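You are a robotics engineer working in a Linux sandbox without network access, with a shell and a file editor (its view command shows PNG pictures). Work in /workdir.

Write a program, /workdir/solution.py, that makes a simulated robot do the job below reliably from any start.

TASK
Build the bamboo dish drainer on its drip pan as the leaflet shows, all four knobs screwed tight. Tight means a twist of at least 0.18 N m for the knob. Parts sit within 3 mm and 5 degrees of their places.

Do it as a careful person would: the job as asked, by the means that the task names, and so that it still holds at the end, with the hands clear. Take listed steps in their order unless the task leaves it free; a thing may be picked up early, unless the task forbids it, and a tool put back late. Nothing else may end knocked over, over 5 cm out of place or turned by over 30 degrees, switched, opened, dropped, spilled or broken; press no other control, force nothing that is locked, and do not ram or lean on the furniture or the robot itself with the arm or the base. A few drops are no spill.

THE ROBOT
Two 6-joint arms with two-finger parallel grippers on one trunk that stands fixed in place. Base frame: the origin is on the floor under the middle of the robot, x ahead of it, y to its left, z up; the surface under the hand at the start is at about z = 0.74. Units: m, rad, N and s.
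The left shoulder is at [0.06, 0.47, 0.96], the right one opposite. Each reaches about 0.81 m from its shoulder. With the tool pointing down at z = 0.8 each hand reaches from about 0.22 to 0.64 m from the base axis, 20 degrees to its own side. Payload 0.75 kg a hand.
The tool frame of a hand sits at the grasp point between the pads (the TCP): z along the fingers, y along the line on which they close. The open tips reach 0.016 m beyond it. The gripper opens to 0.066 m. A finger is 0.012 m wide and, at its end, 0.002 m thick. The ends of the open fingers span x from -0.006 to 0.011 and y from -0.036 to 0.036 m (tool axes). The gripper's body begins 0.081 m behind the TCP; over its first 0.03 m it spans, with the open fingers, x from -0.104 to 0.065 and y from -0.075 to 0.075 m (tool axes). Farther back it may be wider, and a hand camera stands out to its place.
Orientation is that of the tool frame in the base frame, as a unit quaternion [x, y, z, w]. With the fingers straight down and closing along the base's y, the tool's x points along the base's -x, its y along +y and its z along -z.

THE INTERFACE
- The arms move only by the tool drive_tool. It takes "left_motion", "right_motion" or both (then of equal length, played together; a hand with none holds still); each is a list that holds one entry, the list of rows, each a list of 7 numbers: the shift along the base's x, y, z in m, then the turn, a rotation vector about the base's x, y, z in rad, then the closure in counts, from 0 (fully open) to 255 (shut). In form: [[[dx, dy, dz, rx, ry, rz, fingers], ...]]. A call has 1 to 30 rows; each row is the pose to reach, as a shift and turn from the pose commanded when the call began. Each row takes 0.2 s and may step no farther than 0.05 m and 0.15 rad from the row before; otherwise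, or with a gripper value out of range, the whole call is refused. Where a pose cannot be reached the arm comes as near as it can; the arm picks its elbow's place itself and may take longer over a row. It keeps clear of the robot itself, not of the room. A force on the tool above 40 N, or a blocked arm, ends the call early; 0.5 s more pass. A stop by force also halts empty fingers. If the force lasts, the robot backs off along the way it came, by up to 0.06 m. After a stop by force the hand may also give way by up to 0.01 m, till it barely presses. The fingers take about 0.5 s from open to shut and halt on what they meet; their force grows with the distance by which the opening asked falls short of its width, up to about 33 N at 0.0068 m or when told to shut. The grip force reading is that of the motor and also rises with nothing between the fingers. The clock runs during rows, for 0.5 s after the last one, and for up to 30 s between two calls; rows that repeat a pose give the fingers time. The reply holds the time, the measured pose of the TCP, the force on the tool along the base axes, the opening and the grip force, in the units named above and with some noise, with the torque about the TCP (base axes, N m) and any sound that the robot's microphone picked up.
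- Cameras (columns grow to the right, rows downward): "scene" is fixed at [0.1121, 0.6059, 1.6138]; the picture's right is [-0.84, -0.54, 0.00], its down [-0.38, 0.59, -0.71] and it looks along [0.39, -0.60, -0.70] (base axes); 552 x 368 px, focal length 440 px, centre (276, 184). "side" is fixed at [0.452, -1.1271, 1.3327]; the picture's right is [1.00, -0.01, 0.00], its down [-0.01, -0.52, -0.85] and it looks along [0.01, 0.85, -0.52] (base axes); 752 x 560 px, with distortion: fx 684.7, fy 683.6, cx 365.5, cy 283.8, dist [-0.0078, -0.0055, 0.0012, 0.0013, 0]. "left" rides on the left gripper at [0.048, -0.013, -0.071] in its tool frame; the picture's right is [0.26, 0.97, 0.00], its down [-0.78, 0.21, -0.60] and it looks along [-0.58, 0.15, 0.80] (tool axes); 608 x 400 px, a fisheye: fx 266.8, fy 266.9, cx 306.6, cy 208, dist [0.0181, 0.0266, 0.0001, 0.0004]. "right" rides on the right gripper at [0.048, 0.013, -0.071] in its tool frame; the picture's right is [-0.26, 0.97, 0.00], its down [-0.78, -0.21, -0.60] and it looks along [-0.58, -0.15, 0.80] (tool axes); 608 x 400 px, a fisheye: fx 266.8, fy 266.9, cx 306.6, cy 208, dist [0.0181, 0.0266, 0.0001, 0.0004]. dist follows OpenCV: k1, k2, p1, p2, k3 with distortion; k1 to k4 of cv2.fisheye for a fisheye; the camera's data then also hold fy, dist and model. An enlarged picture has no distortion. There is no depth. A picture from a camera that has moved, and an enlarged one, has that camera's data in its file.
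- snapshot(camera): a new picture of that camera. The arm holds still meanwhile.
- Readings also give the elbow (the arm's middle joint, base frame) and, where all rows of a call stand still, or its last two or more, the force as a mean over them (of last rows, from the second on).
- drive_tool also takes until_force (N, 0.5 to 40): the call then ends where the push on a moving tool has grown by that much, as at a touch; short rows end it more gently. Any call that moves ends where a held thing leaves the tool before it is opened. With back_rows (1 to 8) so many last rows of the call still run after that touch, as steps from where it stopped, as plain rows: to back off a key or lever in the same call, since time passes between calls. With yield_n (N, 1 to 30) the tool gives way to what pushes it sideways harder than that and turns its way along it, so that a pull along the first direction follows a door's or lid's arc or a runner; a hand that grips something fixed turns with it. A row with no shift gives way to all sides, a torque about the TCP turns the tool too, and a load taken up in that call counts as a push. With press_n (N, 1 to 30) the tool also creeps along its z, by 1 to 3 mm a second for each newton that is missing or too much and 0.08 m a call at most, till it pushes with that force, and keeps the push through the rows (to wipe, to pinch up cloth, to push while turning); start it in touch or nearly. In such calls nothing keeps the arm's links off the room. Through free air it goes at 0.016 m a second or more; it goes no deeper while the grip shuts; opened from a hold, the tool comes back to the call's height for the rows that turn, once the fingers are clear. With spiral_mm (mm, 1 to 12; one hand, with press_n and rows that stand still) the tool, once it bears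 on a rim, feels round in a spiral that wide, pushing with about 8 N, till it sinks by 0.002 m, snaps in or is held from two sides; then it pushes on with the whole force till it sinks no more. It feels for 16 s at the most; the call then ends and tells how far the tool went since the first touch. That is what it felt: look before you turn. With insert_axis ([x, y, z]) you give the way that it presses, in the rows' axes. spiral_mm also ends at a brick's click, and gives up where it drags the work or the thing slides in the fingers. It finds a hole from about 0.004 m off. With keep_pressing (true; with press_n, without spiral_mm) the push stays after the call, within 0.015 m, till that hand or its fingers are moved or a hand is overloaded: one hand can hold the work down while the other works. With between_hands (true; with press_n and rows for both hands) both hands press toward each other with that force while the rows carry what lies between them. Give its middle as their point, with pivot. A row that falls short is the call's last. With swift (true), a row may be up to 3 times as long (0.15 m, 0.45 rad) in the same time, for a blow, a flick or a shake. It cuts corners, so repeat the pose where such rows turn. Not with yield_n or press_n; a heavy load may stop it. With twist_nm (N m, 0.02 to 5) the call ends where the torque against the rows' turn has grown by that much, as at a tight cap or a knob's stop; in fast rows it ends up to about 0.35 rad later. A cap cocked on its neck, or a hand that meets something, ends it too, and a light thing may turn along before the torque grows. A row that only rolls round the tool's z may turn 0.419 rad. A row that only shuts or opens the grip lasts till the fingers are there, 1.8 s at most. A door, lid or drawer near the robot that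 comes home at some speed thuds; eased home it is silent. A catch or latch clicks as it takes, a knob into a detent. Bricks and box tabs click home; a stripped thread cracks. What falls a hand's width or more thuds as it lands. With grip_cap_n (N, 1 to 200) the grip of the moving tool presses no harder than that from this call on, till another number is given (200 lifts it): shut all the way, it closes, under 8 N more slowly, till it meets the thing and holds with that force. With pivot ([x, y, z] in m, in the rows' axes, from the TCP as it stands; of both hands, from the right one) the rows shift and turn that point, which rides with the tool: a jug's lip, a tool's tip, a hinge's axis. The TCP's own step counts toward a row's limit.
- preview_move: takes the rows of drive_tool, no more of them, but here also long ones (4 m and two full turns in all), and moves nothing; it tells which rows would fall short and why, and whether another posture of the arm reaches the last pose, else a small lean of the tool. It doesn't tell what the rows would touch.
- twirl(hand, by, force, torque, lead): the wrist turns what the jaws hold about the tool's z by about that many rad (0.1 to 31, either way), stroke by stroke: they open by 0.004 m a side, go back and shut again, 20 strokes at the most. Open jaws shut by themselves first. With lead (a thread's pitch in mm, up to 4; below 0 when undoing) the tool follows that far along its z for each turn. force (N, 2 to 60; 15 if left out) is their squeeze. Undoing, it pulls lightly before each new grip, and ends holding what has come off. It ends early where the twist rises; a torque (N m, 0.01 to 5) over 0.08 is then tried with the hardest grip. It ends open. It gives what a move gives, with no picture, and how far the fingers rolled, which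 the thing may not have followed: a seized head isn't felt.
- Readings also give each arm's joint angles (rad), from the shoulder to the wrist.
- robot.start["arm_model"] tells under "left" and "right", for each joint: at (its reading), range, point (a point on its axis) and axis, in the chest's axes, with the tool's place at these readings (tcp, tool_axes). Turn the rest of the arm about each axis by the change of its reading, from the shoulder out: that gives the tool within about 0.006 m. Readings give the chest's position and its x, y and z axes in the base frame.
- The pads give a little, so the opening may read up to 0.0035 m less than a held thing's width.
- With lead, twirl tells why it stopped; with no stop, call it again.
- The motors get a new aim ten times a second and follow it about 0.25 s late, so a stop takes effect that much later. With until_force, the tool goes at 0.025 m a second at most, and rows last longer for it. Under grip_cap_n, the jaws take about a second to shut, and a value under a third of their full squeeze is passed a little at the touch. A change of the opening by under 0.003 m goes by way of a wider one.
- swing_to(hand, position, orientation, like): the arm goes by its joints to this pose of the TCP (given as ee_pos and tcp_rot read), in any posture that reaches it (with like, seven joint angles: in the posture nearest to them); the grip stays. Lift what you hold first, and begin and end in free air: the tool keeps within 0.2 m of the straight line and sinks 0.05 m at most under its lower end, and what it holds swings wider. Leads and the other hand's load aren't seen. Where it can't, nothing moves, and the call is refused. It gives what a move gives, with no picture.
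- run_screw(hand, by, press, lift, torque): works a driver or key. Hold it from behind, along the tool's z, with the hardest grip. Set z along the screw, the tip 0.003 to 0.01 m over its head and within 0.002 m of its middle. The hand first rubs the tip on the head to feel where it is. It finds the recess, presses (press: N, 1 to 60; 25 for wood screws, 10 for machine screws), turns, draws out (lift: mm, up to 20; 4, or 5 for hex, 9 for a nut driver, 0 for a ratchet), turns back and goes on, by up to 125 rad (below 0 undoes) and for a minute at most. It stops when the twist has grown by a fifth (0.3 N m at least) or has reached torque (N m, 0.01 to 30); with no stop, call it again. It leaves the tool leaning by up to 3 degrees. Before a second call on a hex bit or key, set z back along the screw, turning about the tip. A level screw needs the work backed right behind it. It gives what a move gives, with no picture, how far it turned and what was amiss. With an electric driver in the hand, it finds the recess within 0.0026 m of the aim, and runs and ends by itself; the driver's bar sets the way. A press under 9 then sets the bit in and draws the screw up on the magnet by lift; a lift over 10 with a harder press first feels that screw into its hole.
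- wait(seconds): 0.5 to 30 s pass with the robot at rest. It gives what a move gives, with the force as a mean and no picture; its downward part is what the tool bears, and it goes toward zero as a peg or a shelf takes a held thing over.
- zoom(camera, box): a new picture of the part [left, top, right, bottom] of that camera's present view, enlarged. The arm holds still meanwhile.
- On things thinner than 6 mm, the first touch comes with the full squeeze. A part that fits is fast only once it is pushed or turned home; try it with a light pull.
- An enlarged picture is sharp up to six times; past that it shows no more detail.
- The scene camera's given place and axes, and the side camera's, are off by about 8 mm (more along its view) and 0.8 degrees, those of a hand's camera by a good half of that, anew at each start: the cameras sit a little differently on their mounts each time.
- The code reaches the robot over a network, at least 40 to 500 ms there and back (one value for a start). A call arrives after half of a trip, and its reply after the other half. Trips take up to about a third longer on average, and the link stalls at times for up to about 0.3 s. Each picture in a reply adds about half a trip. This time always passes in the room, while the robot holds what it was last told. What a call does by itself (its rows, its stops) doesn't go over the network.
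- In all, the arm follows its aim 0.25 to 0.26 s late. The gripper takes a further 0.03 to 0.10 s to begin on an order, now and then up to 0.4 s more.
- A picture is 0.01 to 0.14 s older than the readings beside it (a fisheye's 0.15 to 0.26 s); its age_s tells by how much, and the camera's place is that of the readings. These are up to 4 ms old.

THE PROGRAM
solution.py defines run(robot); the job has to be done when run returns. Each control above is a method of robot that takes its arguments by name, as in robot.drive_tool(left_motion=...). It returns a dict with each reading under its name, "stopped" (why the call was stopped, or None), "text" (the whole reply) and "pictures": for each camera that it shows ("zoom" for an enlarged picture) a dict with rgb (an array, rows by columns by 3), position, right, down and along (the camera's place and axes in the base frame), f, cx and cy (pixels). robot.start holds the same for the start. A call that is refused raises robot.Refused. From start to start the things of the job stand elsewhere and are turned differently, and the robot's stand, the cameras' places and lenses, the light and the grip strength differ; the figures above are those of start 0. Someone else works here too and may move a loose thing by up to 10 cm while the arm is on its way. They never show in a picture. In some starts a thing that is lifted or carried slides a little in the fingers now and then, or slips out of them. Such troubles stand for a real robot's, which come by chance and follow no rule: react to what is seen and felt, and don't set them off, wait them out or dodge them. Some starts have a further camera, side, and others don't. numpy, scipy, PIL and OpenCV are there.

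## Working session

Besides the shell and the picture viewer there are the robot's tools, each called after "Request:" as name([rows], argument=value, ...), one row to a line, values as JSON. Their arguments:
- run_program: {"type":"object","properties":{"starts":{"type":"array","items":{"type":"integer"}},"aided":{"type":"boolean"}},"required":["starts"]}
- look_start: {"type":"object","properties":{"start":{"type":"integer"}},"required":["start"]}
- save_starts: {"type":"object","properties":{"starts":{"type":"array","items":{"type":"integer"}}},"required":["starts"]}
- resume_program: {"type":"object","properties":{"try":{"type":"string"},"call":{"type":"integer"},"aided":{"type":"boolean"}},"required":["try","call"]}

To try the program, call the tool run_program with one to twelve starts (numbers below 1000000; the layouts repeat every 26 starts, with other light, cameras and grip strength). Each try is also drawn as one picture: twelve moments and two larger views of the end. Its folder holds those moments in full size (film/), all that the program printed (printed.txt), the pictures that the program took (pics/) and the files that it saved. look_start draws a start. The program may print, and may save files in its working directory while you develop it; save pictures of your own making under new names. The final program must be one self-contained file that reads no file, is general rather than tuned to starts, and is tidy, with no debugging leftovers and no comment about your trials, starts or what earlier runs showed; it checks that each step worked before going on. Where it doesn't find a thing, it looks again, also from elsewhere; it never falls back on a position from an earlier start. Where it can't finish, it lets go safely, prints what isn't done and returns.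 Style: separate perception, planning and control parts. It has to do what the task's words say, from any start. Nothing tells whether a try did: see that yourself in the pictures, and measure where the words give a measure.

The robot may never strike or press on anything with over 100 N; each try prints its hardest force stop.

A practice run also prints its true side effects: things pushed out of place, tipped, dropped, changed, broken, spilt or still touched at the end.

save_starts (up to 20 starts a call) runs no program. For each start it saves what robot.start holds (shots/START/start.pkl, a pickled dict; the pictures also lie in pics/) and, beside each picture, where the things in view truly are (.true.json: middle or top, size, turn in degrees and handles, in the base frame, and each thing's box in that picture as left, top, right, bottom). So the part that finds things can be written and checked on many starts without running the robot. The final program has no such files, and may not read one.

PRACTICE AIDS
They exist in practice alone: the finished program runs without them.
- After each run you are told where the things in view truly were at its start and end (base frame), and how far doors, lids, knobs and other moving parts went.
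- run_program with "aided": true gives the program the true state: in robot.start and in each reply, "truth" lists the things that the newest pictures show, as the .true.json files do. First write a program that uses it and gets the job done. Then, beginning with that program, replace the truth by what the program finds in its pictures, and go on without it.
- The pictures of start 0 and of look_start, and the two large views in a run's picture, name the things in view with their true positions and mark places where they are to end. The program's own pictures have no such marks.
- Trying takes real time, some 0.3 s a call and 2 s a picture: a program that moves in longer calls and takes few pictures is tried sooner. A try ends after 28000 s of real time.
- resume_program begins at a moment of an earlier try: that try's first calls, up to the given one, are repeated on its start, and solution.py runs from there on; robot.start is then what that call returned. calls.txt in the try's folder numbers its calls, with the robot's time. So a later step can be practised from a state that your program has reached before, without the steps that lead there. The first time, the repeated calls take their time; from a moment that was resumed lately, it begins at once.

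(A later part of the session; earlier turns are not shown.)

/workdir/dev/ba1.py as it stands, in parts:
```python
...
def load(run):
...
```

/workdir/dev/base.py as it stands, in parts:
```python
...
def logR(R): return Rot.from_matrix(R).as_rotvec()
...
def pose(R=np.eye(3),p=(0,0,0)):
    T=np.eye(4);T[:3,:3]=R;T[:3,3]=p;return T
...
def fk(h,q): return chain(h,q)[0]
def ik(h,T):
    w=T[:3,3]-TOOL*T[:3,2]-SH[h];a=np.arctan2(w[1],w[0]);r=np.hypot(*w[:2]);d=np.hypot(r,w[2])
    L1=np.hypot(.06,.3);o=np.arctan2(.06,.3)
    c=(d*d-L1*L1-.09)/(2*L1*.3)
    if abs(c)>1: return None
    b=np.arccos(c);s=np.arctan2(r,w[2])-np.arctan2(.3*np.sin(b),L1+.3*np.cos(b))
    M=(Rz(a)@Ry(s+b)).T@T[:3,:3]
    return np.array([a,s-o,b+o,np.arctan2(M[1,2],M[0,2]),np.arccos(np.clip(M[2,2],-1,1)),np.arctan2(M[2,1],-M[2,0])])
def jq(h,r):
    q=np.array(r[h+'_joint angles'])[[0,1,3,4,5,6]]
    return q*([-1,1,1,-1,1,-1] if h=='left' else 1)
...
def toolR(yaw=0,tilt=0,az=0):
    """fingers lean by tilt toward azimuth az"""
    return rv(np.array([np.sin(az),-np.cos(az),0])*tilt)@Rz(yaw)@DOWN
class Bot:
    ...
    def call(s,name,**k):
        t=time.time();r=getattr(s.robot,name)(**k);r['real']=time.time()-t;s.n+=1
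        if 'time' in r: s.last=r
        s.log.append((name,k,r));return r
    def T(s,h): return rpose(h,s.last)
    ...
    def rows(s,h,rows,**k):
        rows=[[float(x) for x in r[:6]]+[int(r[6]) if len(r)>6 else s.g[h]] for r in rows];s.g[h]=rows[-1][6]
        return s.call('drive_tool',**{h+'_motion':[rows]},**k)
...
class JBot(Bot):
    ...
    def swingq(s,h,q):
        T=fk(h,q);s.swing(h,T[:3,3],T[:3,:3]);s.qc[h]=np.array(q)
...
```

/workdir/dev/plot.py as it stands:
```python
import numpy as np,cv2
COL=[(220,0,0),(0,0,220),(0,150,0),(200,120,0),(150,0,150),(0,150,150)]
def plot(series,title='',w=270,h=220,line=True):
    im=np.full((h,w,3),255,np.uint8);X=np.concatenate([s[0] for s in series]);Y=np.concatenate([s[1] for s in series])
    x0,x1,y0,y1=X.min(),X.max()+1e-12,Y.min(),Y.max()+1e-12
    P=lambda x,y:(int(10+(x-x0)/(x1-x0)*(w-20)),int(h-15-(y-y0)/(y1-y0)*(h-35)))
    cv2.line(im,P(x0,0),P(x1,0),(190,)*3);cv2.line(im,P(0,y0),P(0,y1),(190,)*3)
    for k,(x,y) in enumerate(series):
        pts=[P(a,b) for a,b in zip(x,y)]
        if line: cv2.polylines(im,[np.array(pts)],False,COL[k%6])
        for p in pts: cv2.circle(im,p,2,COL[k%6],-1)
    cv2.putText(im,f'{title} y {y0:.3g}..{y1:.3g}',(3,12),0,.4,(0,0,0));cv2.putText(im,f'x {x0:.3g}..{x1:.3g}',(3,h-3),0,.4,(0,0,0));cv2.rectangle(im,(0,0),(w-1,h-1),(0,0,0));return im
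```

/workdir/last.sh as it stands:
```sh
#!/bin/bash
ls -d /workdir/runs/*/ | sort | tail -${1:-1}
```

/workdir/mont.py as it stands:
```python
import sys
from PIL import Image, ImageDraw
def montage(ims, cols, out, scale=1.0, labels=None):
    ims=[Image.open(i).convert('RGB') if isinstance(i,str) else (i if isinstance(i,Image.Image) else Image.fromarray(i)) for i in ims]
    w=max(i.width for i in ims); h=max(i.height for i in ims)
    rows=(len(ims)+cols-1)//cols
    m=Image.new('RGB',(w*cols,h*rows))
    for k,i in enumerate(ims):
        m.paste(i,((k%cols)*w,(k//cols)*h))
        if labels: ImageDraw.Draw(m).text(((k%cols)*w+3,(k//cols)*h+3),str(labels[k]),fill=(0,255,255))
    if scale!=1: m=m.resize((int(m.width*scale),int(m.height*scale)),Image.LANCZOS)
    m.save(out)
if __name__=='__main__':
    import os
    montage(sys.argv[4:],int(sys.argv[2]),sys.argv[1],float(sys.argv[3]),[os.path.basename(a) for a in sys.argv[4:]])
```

View /workdir/pics/m1.png

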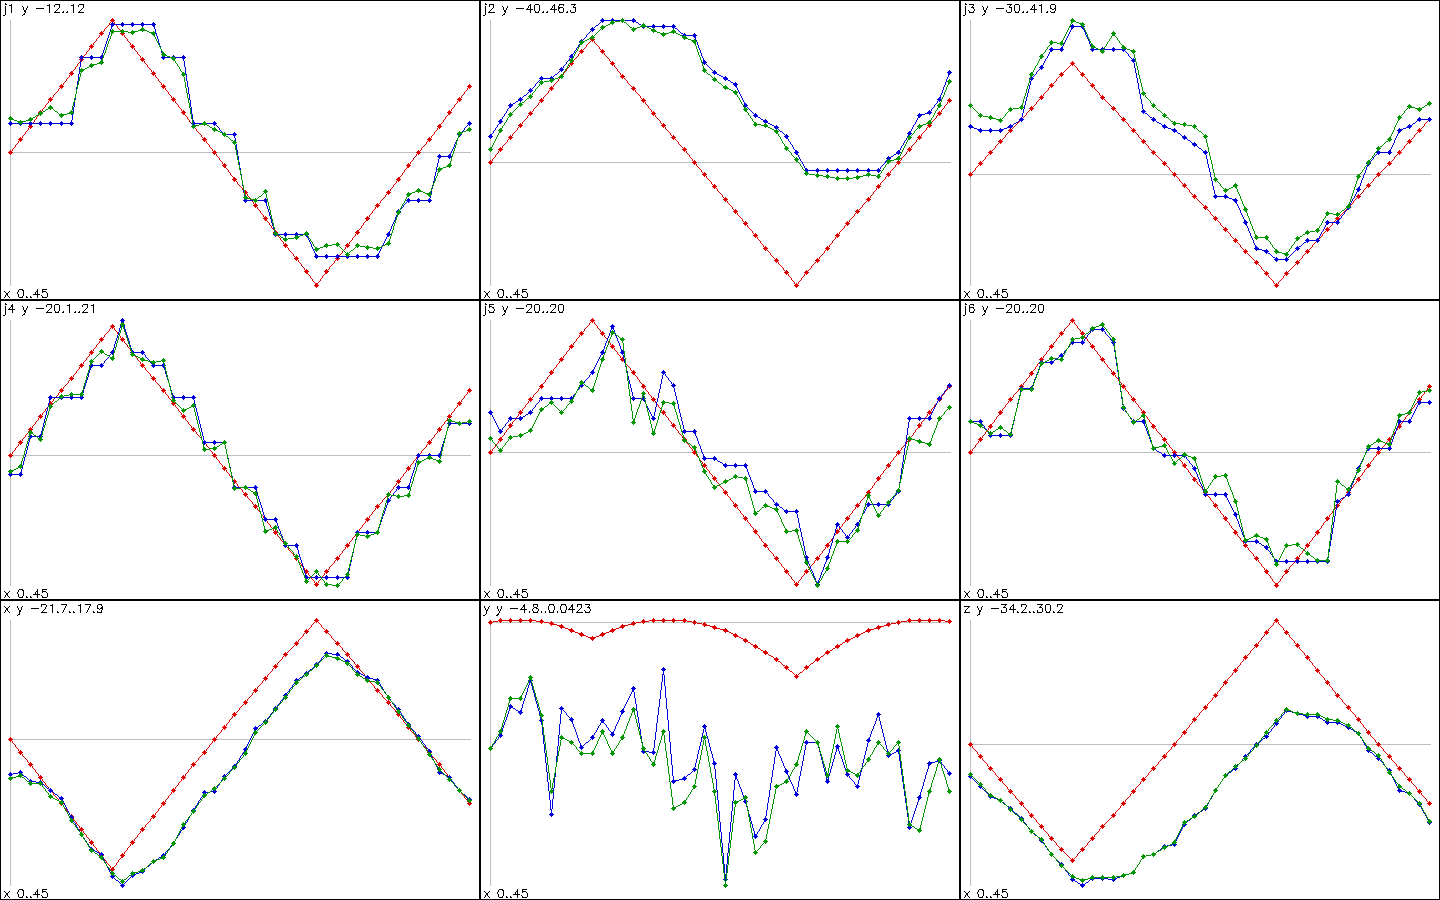

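```bash
cd /workdir && cat > solution.py <<'E'
import sys; sys.path.insert(0,'/workdir/dev')
from base import *
def run(robot):
    b=JBot(robot);h='right';out={}
    try:
        q0=ik(h,pose(toolR(0,.3,0),[.62,-.47,.9]));b.swingq(h,q0)
        for name,d in (('y',[0,.0004,0,0,0,0]),('x',[.0004,0,0,0,0,0]),('z',[0,0,-.001,0,0,0]),('rz',[0,0,0,0,0,.002])):
            L=[];c=np.zeros(6)
            for s in [0]+[1]*18+[-1]*18:
                c=c+s*np.array(d);r=b.rows(h,[s*np.array(d)]);L.append((c,jq(h,r),np.r_[r[h+'_ee_pos'],logR(b.T(h)[:3,:3]@fk(h,q0)[:3,:3].T)],np.r_[r[h+'_force'],r[h+'_torque']]))
            out[name]=np.array(L)
        print(b.call('preview_move',right_motion=[[[.01,0,0,0,0,0,0]]])['text'])
    finally: pickle.dump(out,open('out.pkl','wb'))
E
```

```text
(no output)
```

Request:
run_program(starts=[2], aided=true)

```text
start 2: the program ran to its end; ended at 156 s after 150 calls; force stops 0; side effects: none; picture: runs/012_start2/film.png
truly, at the start (base frame, m): drip pan middle [0.541, -0.16, 0.753], turned -96.0 degrees; end frame middle [0.554, -0.39, 0.75], turned -94.0 degrees; end frame middle [0.618, -0.562, 0.75], turned -91.0 degrees; slat middle [0.523, 0.027, 0.748], turned -3.0 degrees; slat middle [0.506, 0.07, 0.748], turned 0.0 degrees; slat middle [0.514, 0.108, 0.748], turned 4.0 degrees; slat middle [0.509, 0.153, 0.748], turned -3.0 degrees; slat middle [0.503, 0.195, 0.748], turned 2.0 degrees; four-peg rail middle [0.413, 0.328, 0.747], turned 18.0 degrees; long peg middle [0.385, -0.41, 0.803], turned -97.0 degrees; long peg middle [0.38, -0.451, 0.803], turned -97.0 degrees; long peg middle [0.375, -0.493, 0.803], turned -97.0 degrees; long peg middle [0.37, -0.535, 0.803], turned -97.0 degrees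; three-peg rail middle [0.333, -0.074, 0.747], turned -92.0 degrees; short peg middle [0.341, -0.425, 0.786], turned -97.0 degrees; short peg middle [0.336, -0.467, 0.786], turned -97.0 degrees
truly, at the end (base frame, m): drip pan middle [0.541, -0.16, 0.753], turned -96.0 degrees; end frame middle [0.554, -0.39, 0.75], turned -94.0 degrees; end frame middle [0.618, -0.562, 0.75], turned -91.0 degrees; slat middle [0.523, 0.027, 0.748], turned -3.0 degrees; slat middle [0.506, 0.07, 0.748], turned 0.0 degrees; slat middle [0.514, 0.108, 0.748], turned 4.0 degrees; slat middle [0.509, 0.153, 0.748], turned -3.0 degrees; slat middle [0.503, 0.195, 0.748], turned 2.0 degrees; four-peg rail middle [0.413, 0.328, 0.747], turned 18.0 degrees; long peg middle [0.385, -0.41, 0.803], turned -97.0 degrees; long peg middle [0.38, -0.451, 0.803], turned -97.0 degrees; long peg middle [0.375, -0.493, 0.803], turned -97.0 degrees; long peg middle [0.37, -0.535, 0.803], turned -97.0 degrees; three-peg rail middle [0.333, -0.074, 0.747], turned -92.0 degrees; short peg middle [0.341, -0.425, 0.786], turned -97.0 degrees; short peg middle [0.336, -0.467, 0.786], turned -97.0 degrees
every row is in reach
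```

```bash
cd /workdir && python3 - <<'E'
import pickle,numpy as np,sys
sys.path.insert(0,'dev')
from plot import plot
from mont import montage
o=pickle.load(open('runs/012_start2/out.pkl','rb'));ims=[];t=np.arange(37)
for k,s in o.items():
    s=(s-s[0])*1e3;j={'x':0,'y':1,'z':2,'rz':5}[k]
    ims+=[plot([(t,s[:,0,j])]+[(t,s[:,2,i]) for i in ((0,1,2) if j<3 else (0,1,5))],k+' pos',480,260),plot([(t,s[:,1,i]) for i in range(6)],k+' joints',480,260),plot([(t,o[k][:,3,i]) for i in range(3)],k+' force',480,260)]
montage(ims,3,'pics/m1.png')
E
```

```text
(no output)
```

View /workdir/pics/m1.png

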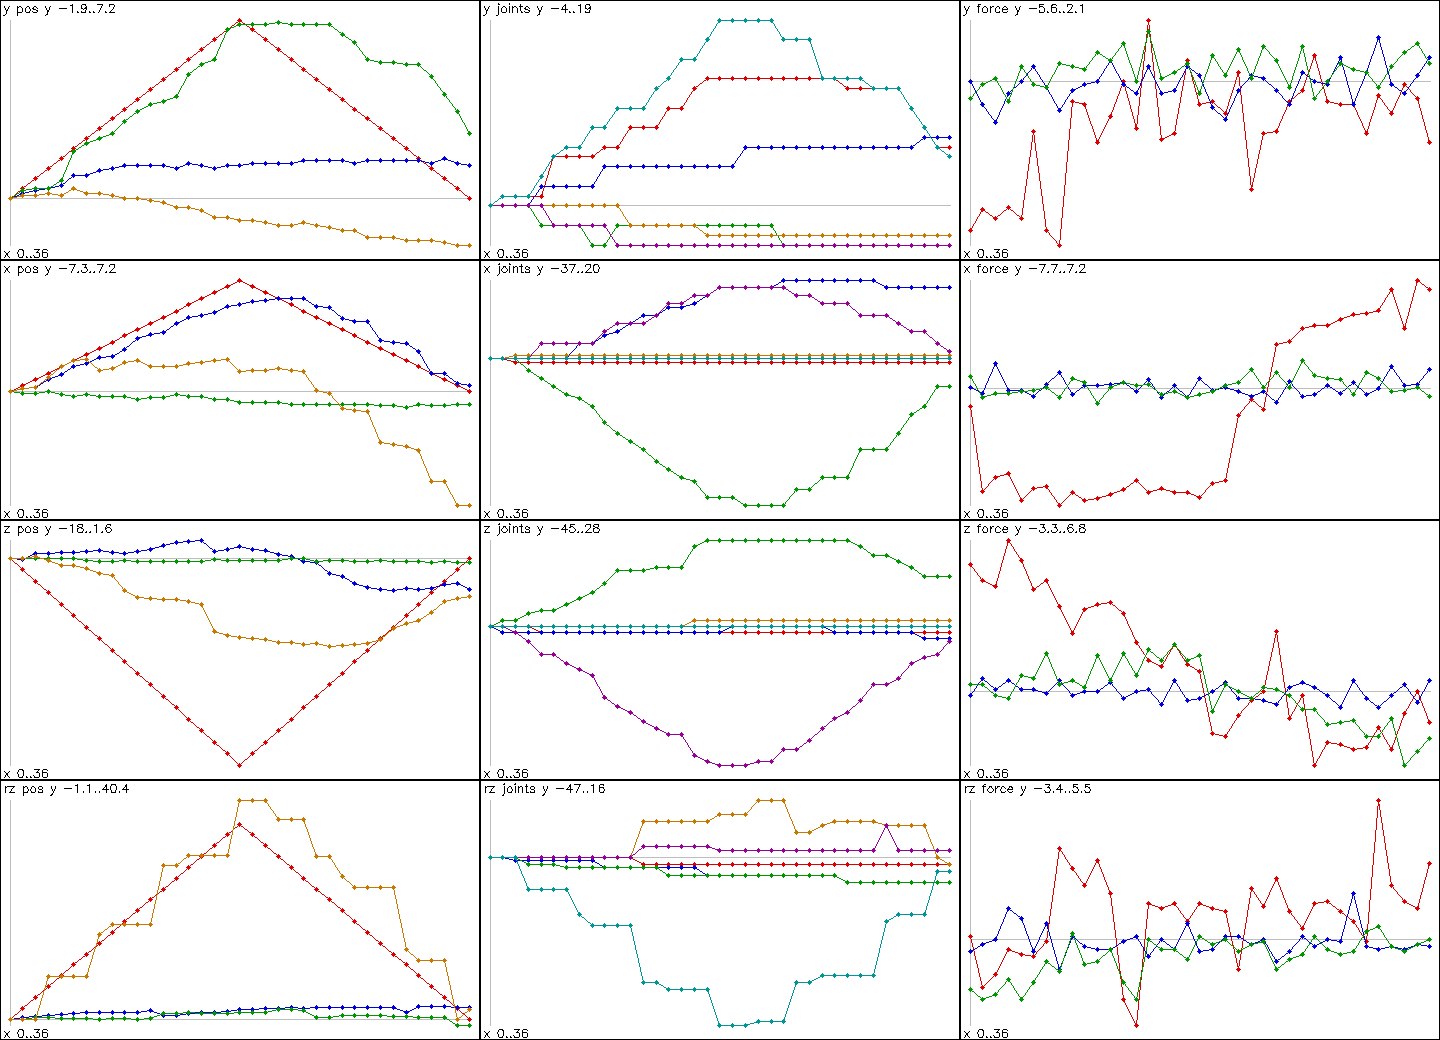

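```bash
cd /workdir && python3 - <<'E'
import pickle,numpy as np,sys
sys.path.insert(0,'dev')
from plot import plot
from mont import montage
from base import *
np.set_printoptions(precision=1,suppress=True,linewidth=200)
o=pickle.load(open('runs/012_start2/out.pkl','rb'));s=o['rz']
print((s[:,0,5]*1e3));print((s[:,2,3:]*1e3).T.round());print(((s[:,1]-s[0,1])*1e3).T.round());print(((s[:,2,:3]-s[0,2,:3])*1e3).T)
s=o['z'];print((s[:,2,3:]*1e3).T.round())
s=o['y'];print((s[:,2,3:]*1e3).T.round())
E
```

```text
[ 0.  2.  4.  6.  8. 10. 12. 14. 16. 18. 20. 22. 24. 26. 28. 30. 32. 34. 36. 34. 32. 30. 28. 26. 24. 22. 20. 18. 16. 14. 12. 10.  8.  6.  4.  2.  0.]
[[ 0.  0.  0. -1. -1. -1. -1. -4. -4. -4. -4. -4.  0.  0. -0. -0. -0. -0.  0.  0.  0.  3.  3.  3. -2. -2.  0.  1.  1.  1.  1.  4.  5.  5.  5.  0. -2.]
 [39. 39. 37. 39. 39. 37. 37. 37. 37. 35. 35. 35. 37. 37. 37. 37. 35. 35. 33. 33. 31. 31. 31. 31. 31. 31. 31. 29. 29. 29. 29. 35. 29. 29. 29. 27. 27.]
 [-2. -2. -2.  6.  6.  6.  6. 14. 16. 16. 16. 16. 26. 26. 28. 28. 28. 28. 38. 38. 38. 35. 35. 35. 28. 28. 24. 22. 22. 22. 22. 11.  9.  9.  9. -2. -0.]]
[[  0.   0.   0.   0.   0.   0.   0.   0.   0.   0.   0.   0.  -2.  -2.  -2.  -2.  -2.  -2.  -2.  -2.  -2.  -2.  -2.  -2.  -2.  -2.  -2.  -2.  -2.  -2.  -2.  -2.  -2.  -2.  -2.  -2.  -2.]
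 [  0.   0.  -1.  -1.  -1.  -1.  -1.  -1.  -1.  -3.  -3.  -3.  -3.  -3.  -3.  -3.  -3.  -5.  -5.  -5.  -5.  -5.  -5.  -5.  -5.  -5.  -5.  -5.  -7.  -7.  -7.  -7.  -7.  -7.  -7.  -7.  -7.]
 [  0.   0.   0.  -2.  -2.  -2.  -3.  -3.  -3.  -3.  -3.  -3.  -3.  -3.  -5.  -5.  -5.  -5.  -5.  -5.  -5.  -5.  -5.  -5.  -5.  -5.  -5.  -5.  -7.  -7.  -7.  -7.  -7.  -7.  -7.  -7.  -7.]
 [  0.   0.   0.   0.   0.   0.   0.   0.   0.   0.   0.   0.  10.  10.  10.  10.  10.  10.  12.  12.  12.  16.  16.  16.   7.   7.   9.  10.  10.  10.  10.   9.   9.   9.   9.   0.  -2.]
 [  0.   0.   0.   0.   0.   0.   0.   0.   0.   0.   0.   0.   3.   3.   3.   3.   3.   3.   2.   2.   2.   2.   2.   2.   2.   2.   2.   2.   2.   2.   2.   9.   2.   2.   2.   2.   2.]
 [  0.   0.   0.  -9.  -9.  -9.  -9. -16. -19. -19. -19. -19. -35. -35. -37. -37. -37. -37. -47. -47. -47. -46. -46. -46. -35. -35. -33. -33. -33. -33. -33. -18. -16. -16. -16.  -4.  -4.]]
[[ 0.   0.2  0.5  0.7  0.9  1.   1.2  1.2  1.2  1.3  1.3  1.5  0.7  0.7  1.1  1.2  1.3  1.4  1.7  1.8  1.9  2.   2.1  2.   2.2  2.2  2.2  2.2  2.2  2.1  2.2  1.3  2.4  2.4  2.4  2.1  2.1]
 [ 0.   0.   0.2  0.2  0.1  0.1  0.1  0.   0.1  0.1  0.   0.1  1.1  1.1  1.2  1.1  1.1  1.1  1.3  1.3  1.2  1.7  1.7  1.5  0.2  0.2  0.6  0.6  0.6  0.6  0.5  0.5  0.3  0.3  0.3 -1.1 -1.1]
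 [ 0.   0.4  0.8  1.1  1.5  1.8  2.   2.2  2.4  2.5  2.7  2.9  2.9  3.2  3.5  3.6  3.8  4.   4.4  4.5  4.7  4.8  4.9  5.   5.1  5.2  5.3  5.4  5.6  5.6  5.7  5.9  6.3  6.3  6.3  6.4  6.4]]
[[ 0.  0.  0.  0.  0.  0.  0.  0.  0.  0.  0.  0.  0.  0.  0.  0.  0.  0.  0.  0.  0.  0.  0.  0.  0.  0.  0.  0.  0.  0.  0.  0.  0.  0.  0.  0.  0.]
 [37. 37. 33. 33. 31. 31. 29. 27. 27. 25. 25. 23. 21. 19. 19. 17. 19. 17. 17. 17. 17. 21. 21. 23. 25. 27. 29. 33. 35. 37. 37. 37. 37. 37. 37. 37. 41.]
 [ 0.  0.  0.  0. -2. -2. -2. -2. -2. -2. -2. -2. -2. -2. -2. -2. -2. -2. -2. -2. -2. -2. -2. -2. -2. -2. -2. -2. -2. -2. -2. -2. -2. -2. -2. -2. -2.]]
[[ 0.  0.  0.  0.  0.  2.  2.  2.  2.  2.  2.  2.  2.  2.  2.  2.  2.  2.  2.  2.  2.  2.  2.  1.  1.  1.  0.  0.  0.  0.  0.  0.  0. -2. -2. -2. -2.]
 [25. 25. 23. 23. 23. 23. 23. 23. 21. 21. 21. 21. 21. 21. 21. 21. 21. 21. 21. 21. 23. 23. 23. 21. 21. 23. 23. 23. 23. 23. 23. 23. 23. 23. 23. 23. 23.]
 [ 0. -2. -2. -2. -2. -2. -2. -2. -2. -2. -2. -2. -2. -2. -2. -2. -2. -2. -2. -2. -2. -2. -2. -4. -4. -4.  0.  0.  0.  0.  0.  0.  0. -0.  2.  2.  2.]]
```

```bash
cd /workdir && cat > solution.py <<'E'
import sys; sys.path.insert(0,'/workdir/dev')
from base import *
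def run(robot):
    b=JBot(robot);h='right';np.set_printoptions(precision=1)
    q0=ik(h,pose(toolR(0,.3,0),[.62,-.47,.9]));b.swingq(h,q0)
    d=np.array([0,0,0,0,0,.002]);z=np.array([0,0,.002,0,0,0]);r=np.array([0,0,0,0,0,-.04])
    for name,f in (('with z',lambda i:[d+z*(-1)**i]),('excursion',lambda i:[r,d]),('excursion+hold',lambda i:[r,r,d,d]),('same',lambda i:[r,r,0*d]),('hold',lambda i:[d,d,d]),('five',lambda i:[2.5*d]),('y1',lambda i:[[0,.001,0,0,0,0]])):
        L=[]
        for i in range(16):
            o=b.rows(h,f(i));L.append(np.r_[jq(h,o),o[h+'_ee_pos']])
        L=np.array(L);print(name,b.last['time']);print(((L-L[0])*1e3).T[[0,3,4,5,7]])
E
```

```text
(no output)
```

Request:
run_program(starts=[2], aided=true)

```text
start 2: the program ran to its end; ended at 145 s after 113 calls; force stops 0; side effects: none; picture: runs/013_start2/film.png
truly, at the start (base frame, m): drip pan middle [0.541, -0.16, 0.753], turned -96.0 degrees; end frame middle [0.554, -0.39, 0.75], turned -94.0 degrees; end frame middle [0.618, -0.562, 0.75], turned -91.0 degrees; slat middle [0.523, 0.027, 0.748], turned -3.0 degrees; slat middle [0.506, 0.07, 0.748], turned 0.0 degrees; slat middle [0.514, 0.108, 0.748], turned 4.0 degrees; slat middle [0.509, 0.153, 0.748], turned -3.0 degrees; slat middle [0.503, 0.195, 0.748], turned 2.0 degrees; four-peg rail middle [0.413, 0.328, 0.747], turned 18.0 degrees; long peg middle [0.385, -0.41, 0.803], turned -97.0 degrees; long peg middle [0.38, -0.451, 0.803], turned -97.0 degrees; long peg middle [0.375, -0.493, 0.803], turned -97.0 degrees; long peg middle [0.37, -0.535, 0.803], turned -97.0 degrees; three-peg rail middle [0.333, -0.074, 0.747], turned -92.0 degrees; short peg middle [0.341, -0.425, 0.786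], turned -97.0 degrees; short peg middle [0.336, -0.467, 0.786], turned -97.0 degrees
truly, at the end (base frame, m): drip pan middle [0.541, -0.16, 0.753], turned -96.0 degrees; end frame middle [0.554, -0.39, 0.75], turned -94.0 degrees; end frame middle [0.618, -0.562, 0.75], turned -91.0 degrees; slat middle [0.523, 0.027, 0.748], turned -3.0 degrees; slat middle [0.506, 0.07, 0.748], turned 0.0 degrees; slat middle [0.514, 0.108, 0.748], turned 4.0 degrees; slat middle [0.509, 0.153, 0.748], turned -3.0 degrees; slat middle [0.503, 0.195, 0.748], turned 2.0 degrees; four-peg rail middle [0.413, 0.328, 0.747], turned 18.0 degrees; long peg middle [0.385, -0.41, 0.803], turned -97.0 degrees; long peg middle [0.38, -0.451, 0.803], turned -97.0 degrees; long peg middle [0.375, -0.493, 0.803], turned -97.0 degrees; long peg middle [0.37, -0.535, 0.803], turned -97.0 degrees; three-peg rail middle [0.333, -0.074, 0.747], turned -92.0 degrees; short peg middle [0.341, -0.425, 0.786], turned -97.0 degrees; short peg middle [0.336, -0.467, 0.786], turned -97.0 degrees
-30.  -33.  -37. ]
 [  0.    0.9   0.7   1.4   2.    0.8   1.3   1.    1.3   1.1   1.7   1.8   0.8   0.3   0.7   0.8]]
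excursion+hold 64.9
[[  0.    0.    0.    0.    0.   -2.   -2.   -2.   -2.   -2.   -2.   -2.   -2.   -2.   -2.   -4. ]
 [  0.    2.    2.    3.    3.    7.    9.    7.    7.    5.    7.   10.    3.   12.   12.   14. ]
 [  0.    0.    0.    0.    0.   -2.    7.    5.    2.    2.    3.    3.    2.    3.    3.    5. ]
 [  0.   -4.   -7.  -11.  -16.  -24.  -24.  -19.  -24.  -18.  -30.  -30.  -28.  -35.  -40.  -40. ]
 [  0.    0.1   0.2   0.5   0.6   0.3   0.5   0.1   0.1  -0.2   0.1   0.5  -0.7   0.4   0.4   0.2]]
same 88.0
[[ 0.   0.   0.   0.   0.   0.   0.   0.   0.   0.   0.   0.   0.   0.   0.   0. ]
 [ 0.   0.   0.   0.   0.   0.   0.   0.   0.   0.   0.   0.  -2.  -2.  -2.  -2. ]
 [ 0.  -1.  -1.  -1.  -1.  -5.  -5.  -5.  -5.  -5.  -5.  -5.  -5.  -7.  -7.  -5. ]
 [ 0.   2.   0.  -2.   0.   0.   0.   2.   2.   2.   2.   0.   0.   0.   2.   2. ]
 [ 0.  -0.1 -0.1 -0.1 -0.1 -0.2 -0.2 -0.3 -0.3 -0.3 -0.3 -0.3 -0.3 -0.4 -0.5 -0.6]]
hold 111.2
[[  0.    0.    0.    0.    0.    0.   -1.   -1.   -1.   -1.   -1.   -1.   -1.   -1.   -1.   -1. ]
 [  0.    0.    2.    2.    2.    2.   11.   11.   11.   11.   11.   11.   12.   12.   12.   12. ]
 [  0.    0.    0.    0.    0.    0.    7.    9.    9.    9.    9.    9.    9.    9.    9.    9. ]
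 [  0.    0.  -11.  -11.  -11.  -11.  -23.  -25.  -25.  -25.  -25.  -25.  -37.  -37.  -37.  -37. ]
 [  0.   -0.1   0.1   0.1   0.    0.    1.3   1.4   1.3   1.3   1.2   1.2   1.5   1.4   1.3   1.3]]
five 127.9
[[  0.    0.   -2.   -2.   -2.   -2.   -6.   -6.   -6.   -6.   -6.   -6.   -7.   -9.   -9.  -11. ]
 [  0.    0.    2.    2.    3.    3.   12.   12.   14.   14.   14.   14.   21.   24.   26.   26. ]
 [  0.    0.    0.    0.    0.    0.    7.    7.    7.    7.    7.    7.    9.   12.   12.   12. ]
 [  0.    0.  -14.  -14.  -24.  -24.  -40.  -40.  -52.  -52.  -63.  -65.  -77.  -80.  -93.  -93. ]
 [  0.   -0.1  -0.3  -0.3  -0.1  -0.1  -0.6  -0.6  -0.5  -0.6  -0.5  -0.5  -0.2  -0.7  -0.5  -0.7]]
y1 144.5
[[ 0.   0.   0.   0.   5.   5.   9.   9.  12.  14.  18.  18.  21.  21.  24.  26. ]
 [ 0.   0.   0.   0.   0.   0.   0.   0.  -2.  -2.  -3.  -3.  -3.  -5.  -5.  -7. ]
 [ 0.   0.  -2.  -2.  -2.  -2.  -2.  -3.  -3.  -3.  -3.  -3.  -3.  -3.  -3.  -3. ]
 [ 0.   0.   2.   2.   7.   7.  11.  13.  16.  18.  21.  21.  25.  27.  28.  32. ]
 [ 0.   0.   0.1  0.1  2.9  2.9  4.4  5.   6.6  7.2  9.   9.  10.2 10.7 12.1 13.2]]
```

```bash
cd /workdir && cat $(./last.sh)printed.txt
```

```text
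with z 18.3
[[  0.    0.    0.    0.    0.    0.    0.    0.    0.    0.    0.    0.    0.    0.    0.    0. ]
 [  0.    0.    0.    0.    0.    2.    2.    2.    2.    2.    9.   10.   10.   10.   10.   12. ]
 [  0.    0.   -4.   -7.   -9.   -4.   -4.   -4.   -2.   -2.    0.    0.    0.   -5.   -7.   -4. ]
 [  0.   -2.  -11.  -11.  -11.  -18.  -18.  -18.  -18.  -18.  -30.  -30.  -32.  -32.  -32.  -42. ]
 [  0.    0.    0.3   0.2   0.2   0.3   0.3   0.3   0.3   0.3   1.7   1.7   1.7   1.7   1.7   1.9]]
excursion 38.6
[[  0.    0.    0.    0.    0.    0.    0.    0.   -1.   -1.   -1.   -1.   -3.   -3.   -3.   -3. ]
 [  0.    7.    4.    9.   14.    5.    9.    7.   11.   12.   16.   18.   14.    9.   12.   14. ]
 [  0.    4.    0.    2.    2.    2.    2.    2.    2.    5.    5.    4.    4.    2.    4.    2. ]
 [  0.   -5.   -7.  -10.  -14.  -12.  -17.  -16.  -24.  -30.  -35.  -37.  -33.  -30.  -33.  -37. ]
 [  0.    0.9   0.7   1.4   2.    0.8   1.3   1.    1.3   1.1   1.7   1.8   0.8   0.3   0.7   0.8]]
excursion+hold 64.9
[[  0.    0.    0.    0.    0.   -2.   -2.   -2.   -2.   -2.   -2.   -2.   -2.   -2.   -2.   -4. ]
 [  0.    2.    2.    3.    3.    7.    9.    7.    7.    5.    7.   10.    3.   12.   12.   14. ]
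 [  0.    0.    0.    0.    0.   -2.    7.    5.    2.    2.    3.    3.    2.    3.    3.    5. ]
 [  0.   -4.   -7.  -11.  -16.  -24.  -24.  -19.  -24.  -18.  -30.  -30.  -28.  -35.  -40.  -40. ]
 [  0.    0.1   0.2   0.5   0.6   0.3   0.5   0.1   0.1  -0.2   0.1   0.5  -0.7   0.4   0.4   0.2]]
same 88.0
[[ 0.   0.   0.   0.   0.   0.   0.   0.   0.   0.   0.   0.   0.   0.   0.   0. ]
 [ 0.   0.   0.   0.   0.   0.   0.   0.   0.   0.   0.   0.  -2.  -2.  -2.  -2. ]
 [ 0.  -1.  -1.  -1.  -1.  -5.  -5.  -5.  -5.  -5.  -5.  -5.  -5.  -7.  -7.  -5. ]
 [ 0.   2.   0.  -2.   0.   0.   0.   2.   2.   2.   2.   0.   0.   0.   2.   2. ]
 [ 0.  -0.1 -0.1 -0.1 -0.1 -0.2 -0.2 -0.3 -0.3 -0.3 -0.3 -0.3 -0.3 -0.4 -0.5 -0.6]]
hold 111.2
[[  0.    0.    0.    0.    0.    0.   -1.   -1.   -1.   -1.   -1.   -1.   -1.   -1.   -1.   -1. ]
 [  0.    0.    2.    2.    2.    2.   11.   11.   11.   11.   11.   11.   12.   12.   12.   12. ]
 [  0.    0.    0.    0.    0.    0.    7.    9.    9.    9.    9.    9.    9.    9.    9.    9. ]
 [  0.    0.  -11.  -11.  -11.  -11.  -23.  -25.  -25.  -25.  -25.  -25.  -37.  -37.  -37.  -37. ]
 [  0.   -0.1   0.1   0.1   0.    0.    1.3   1.4   1.3   1.3   1.2   1.2   1.5   1.4   1.3   1.3]]
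five 127.9
[[  0.    0.   -2.   -2.   -2.   -2.   -6.   -6.   -6.   -6.   -6.   -6.   -7.   -9.   -9.  -11. ]
 [  0.    0.    2.    2.    3.    3.   12.   12.   14.   14.   14.   14.   21.   24.   26.   26. ]
 [  0.    0.    0.    0.    0.    0.    7.    7.    7.    7.    7.    7.    9.   12.   12.   12. ]
 [  0.    0.  -14.  -14.  -24.  -24.  -40.  -40.  -52.  -52.  -63.  -65.  -77.  -80.  -93.  -93. ]
 [  0.   -0.1  -0.3  -0.3  -0.1  -0.1  -0.6  -0.6  -0.5  -0.6  -0.5  -0.5  -0.2  -0.7  -0.5  -0.7]]
y1 144.5
[[ 0.   0.   0.   0.   5.   5.   9.   9.  12.  14.  18.  18.  21.  21.  24.  26. ]
 [ 0.   0.   0.   0.   0.   0.   0.   0.  -2.  -2.  -3.  -3.  -3.  -5.  -5.  -7. ]
 [ 0.   0.  -2.  -2.  -2.  -2.  -2.  -3.  -3.  -3.  -3.  -3.  -3.  -3.  -3.  -3. ]
 [ 0.   0.   2.   2.   7.   7.  11.  13.  16.  18.  21.  21.  25.  27.  28.  32. ]
 [ 0.   0.   0.1  0.1  2.9  2.9  4.4  5.   6.6  7.2  9.   9.  10.2 10.7 12.1 13.2]]
```

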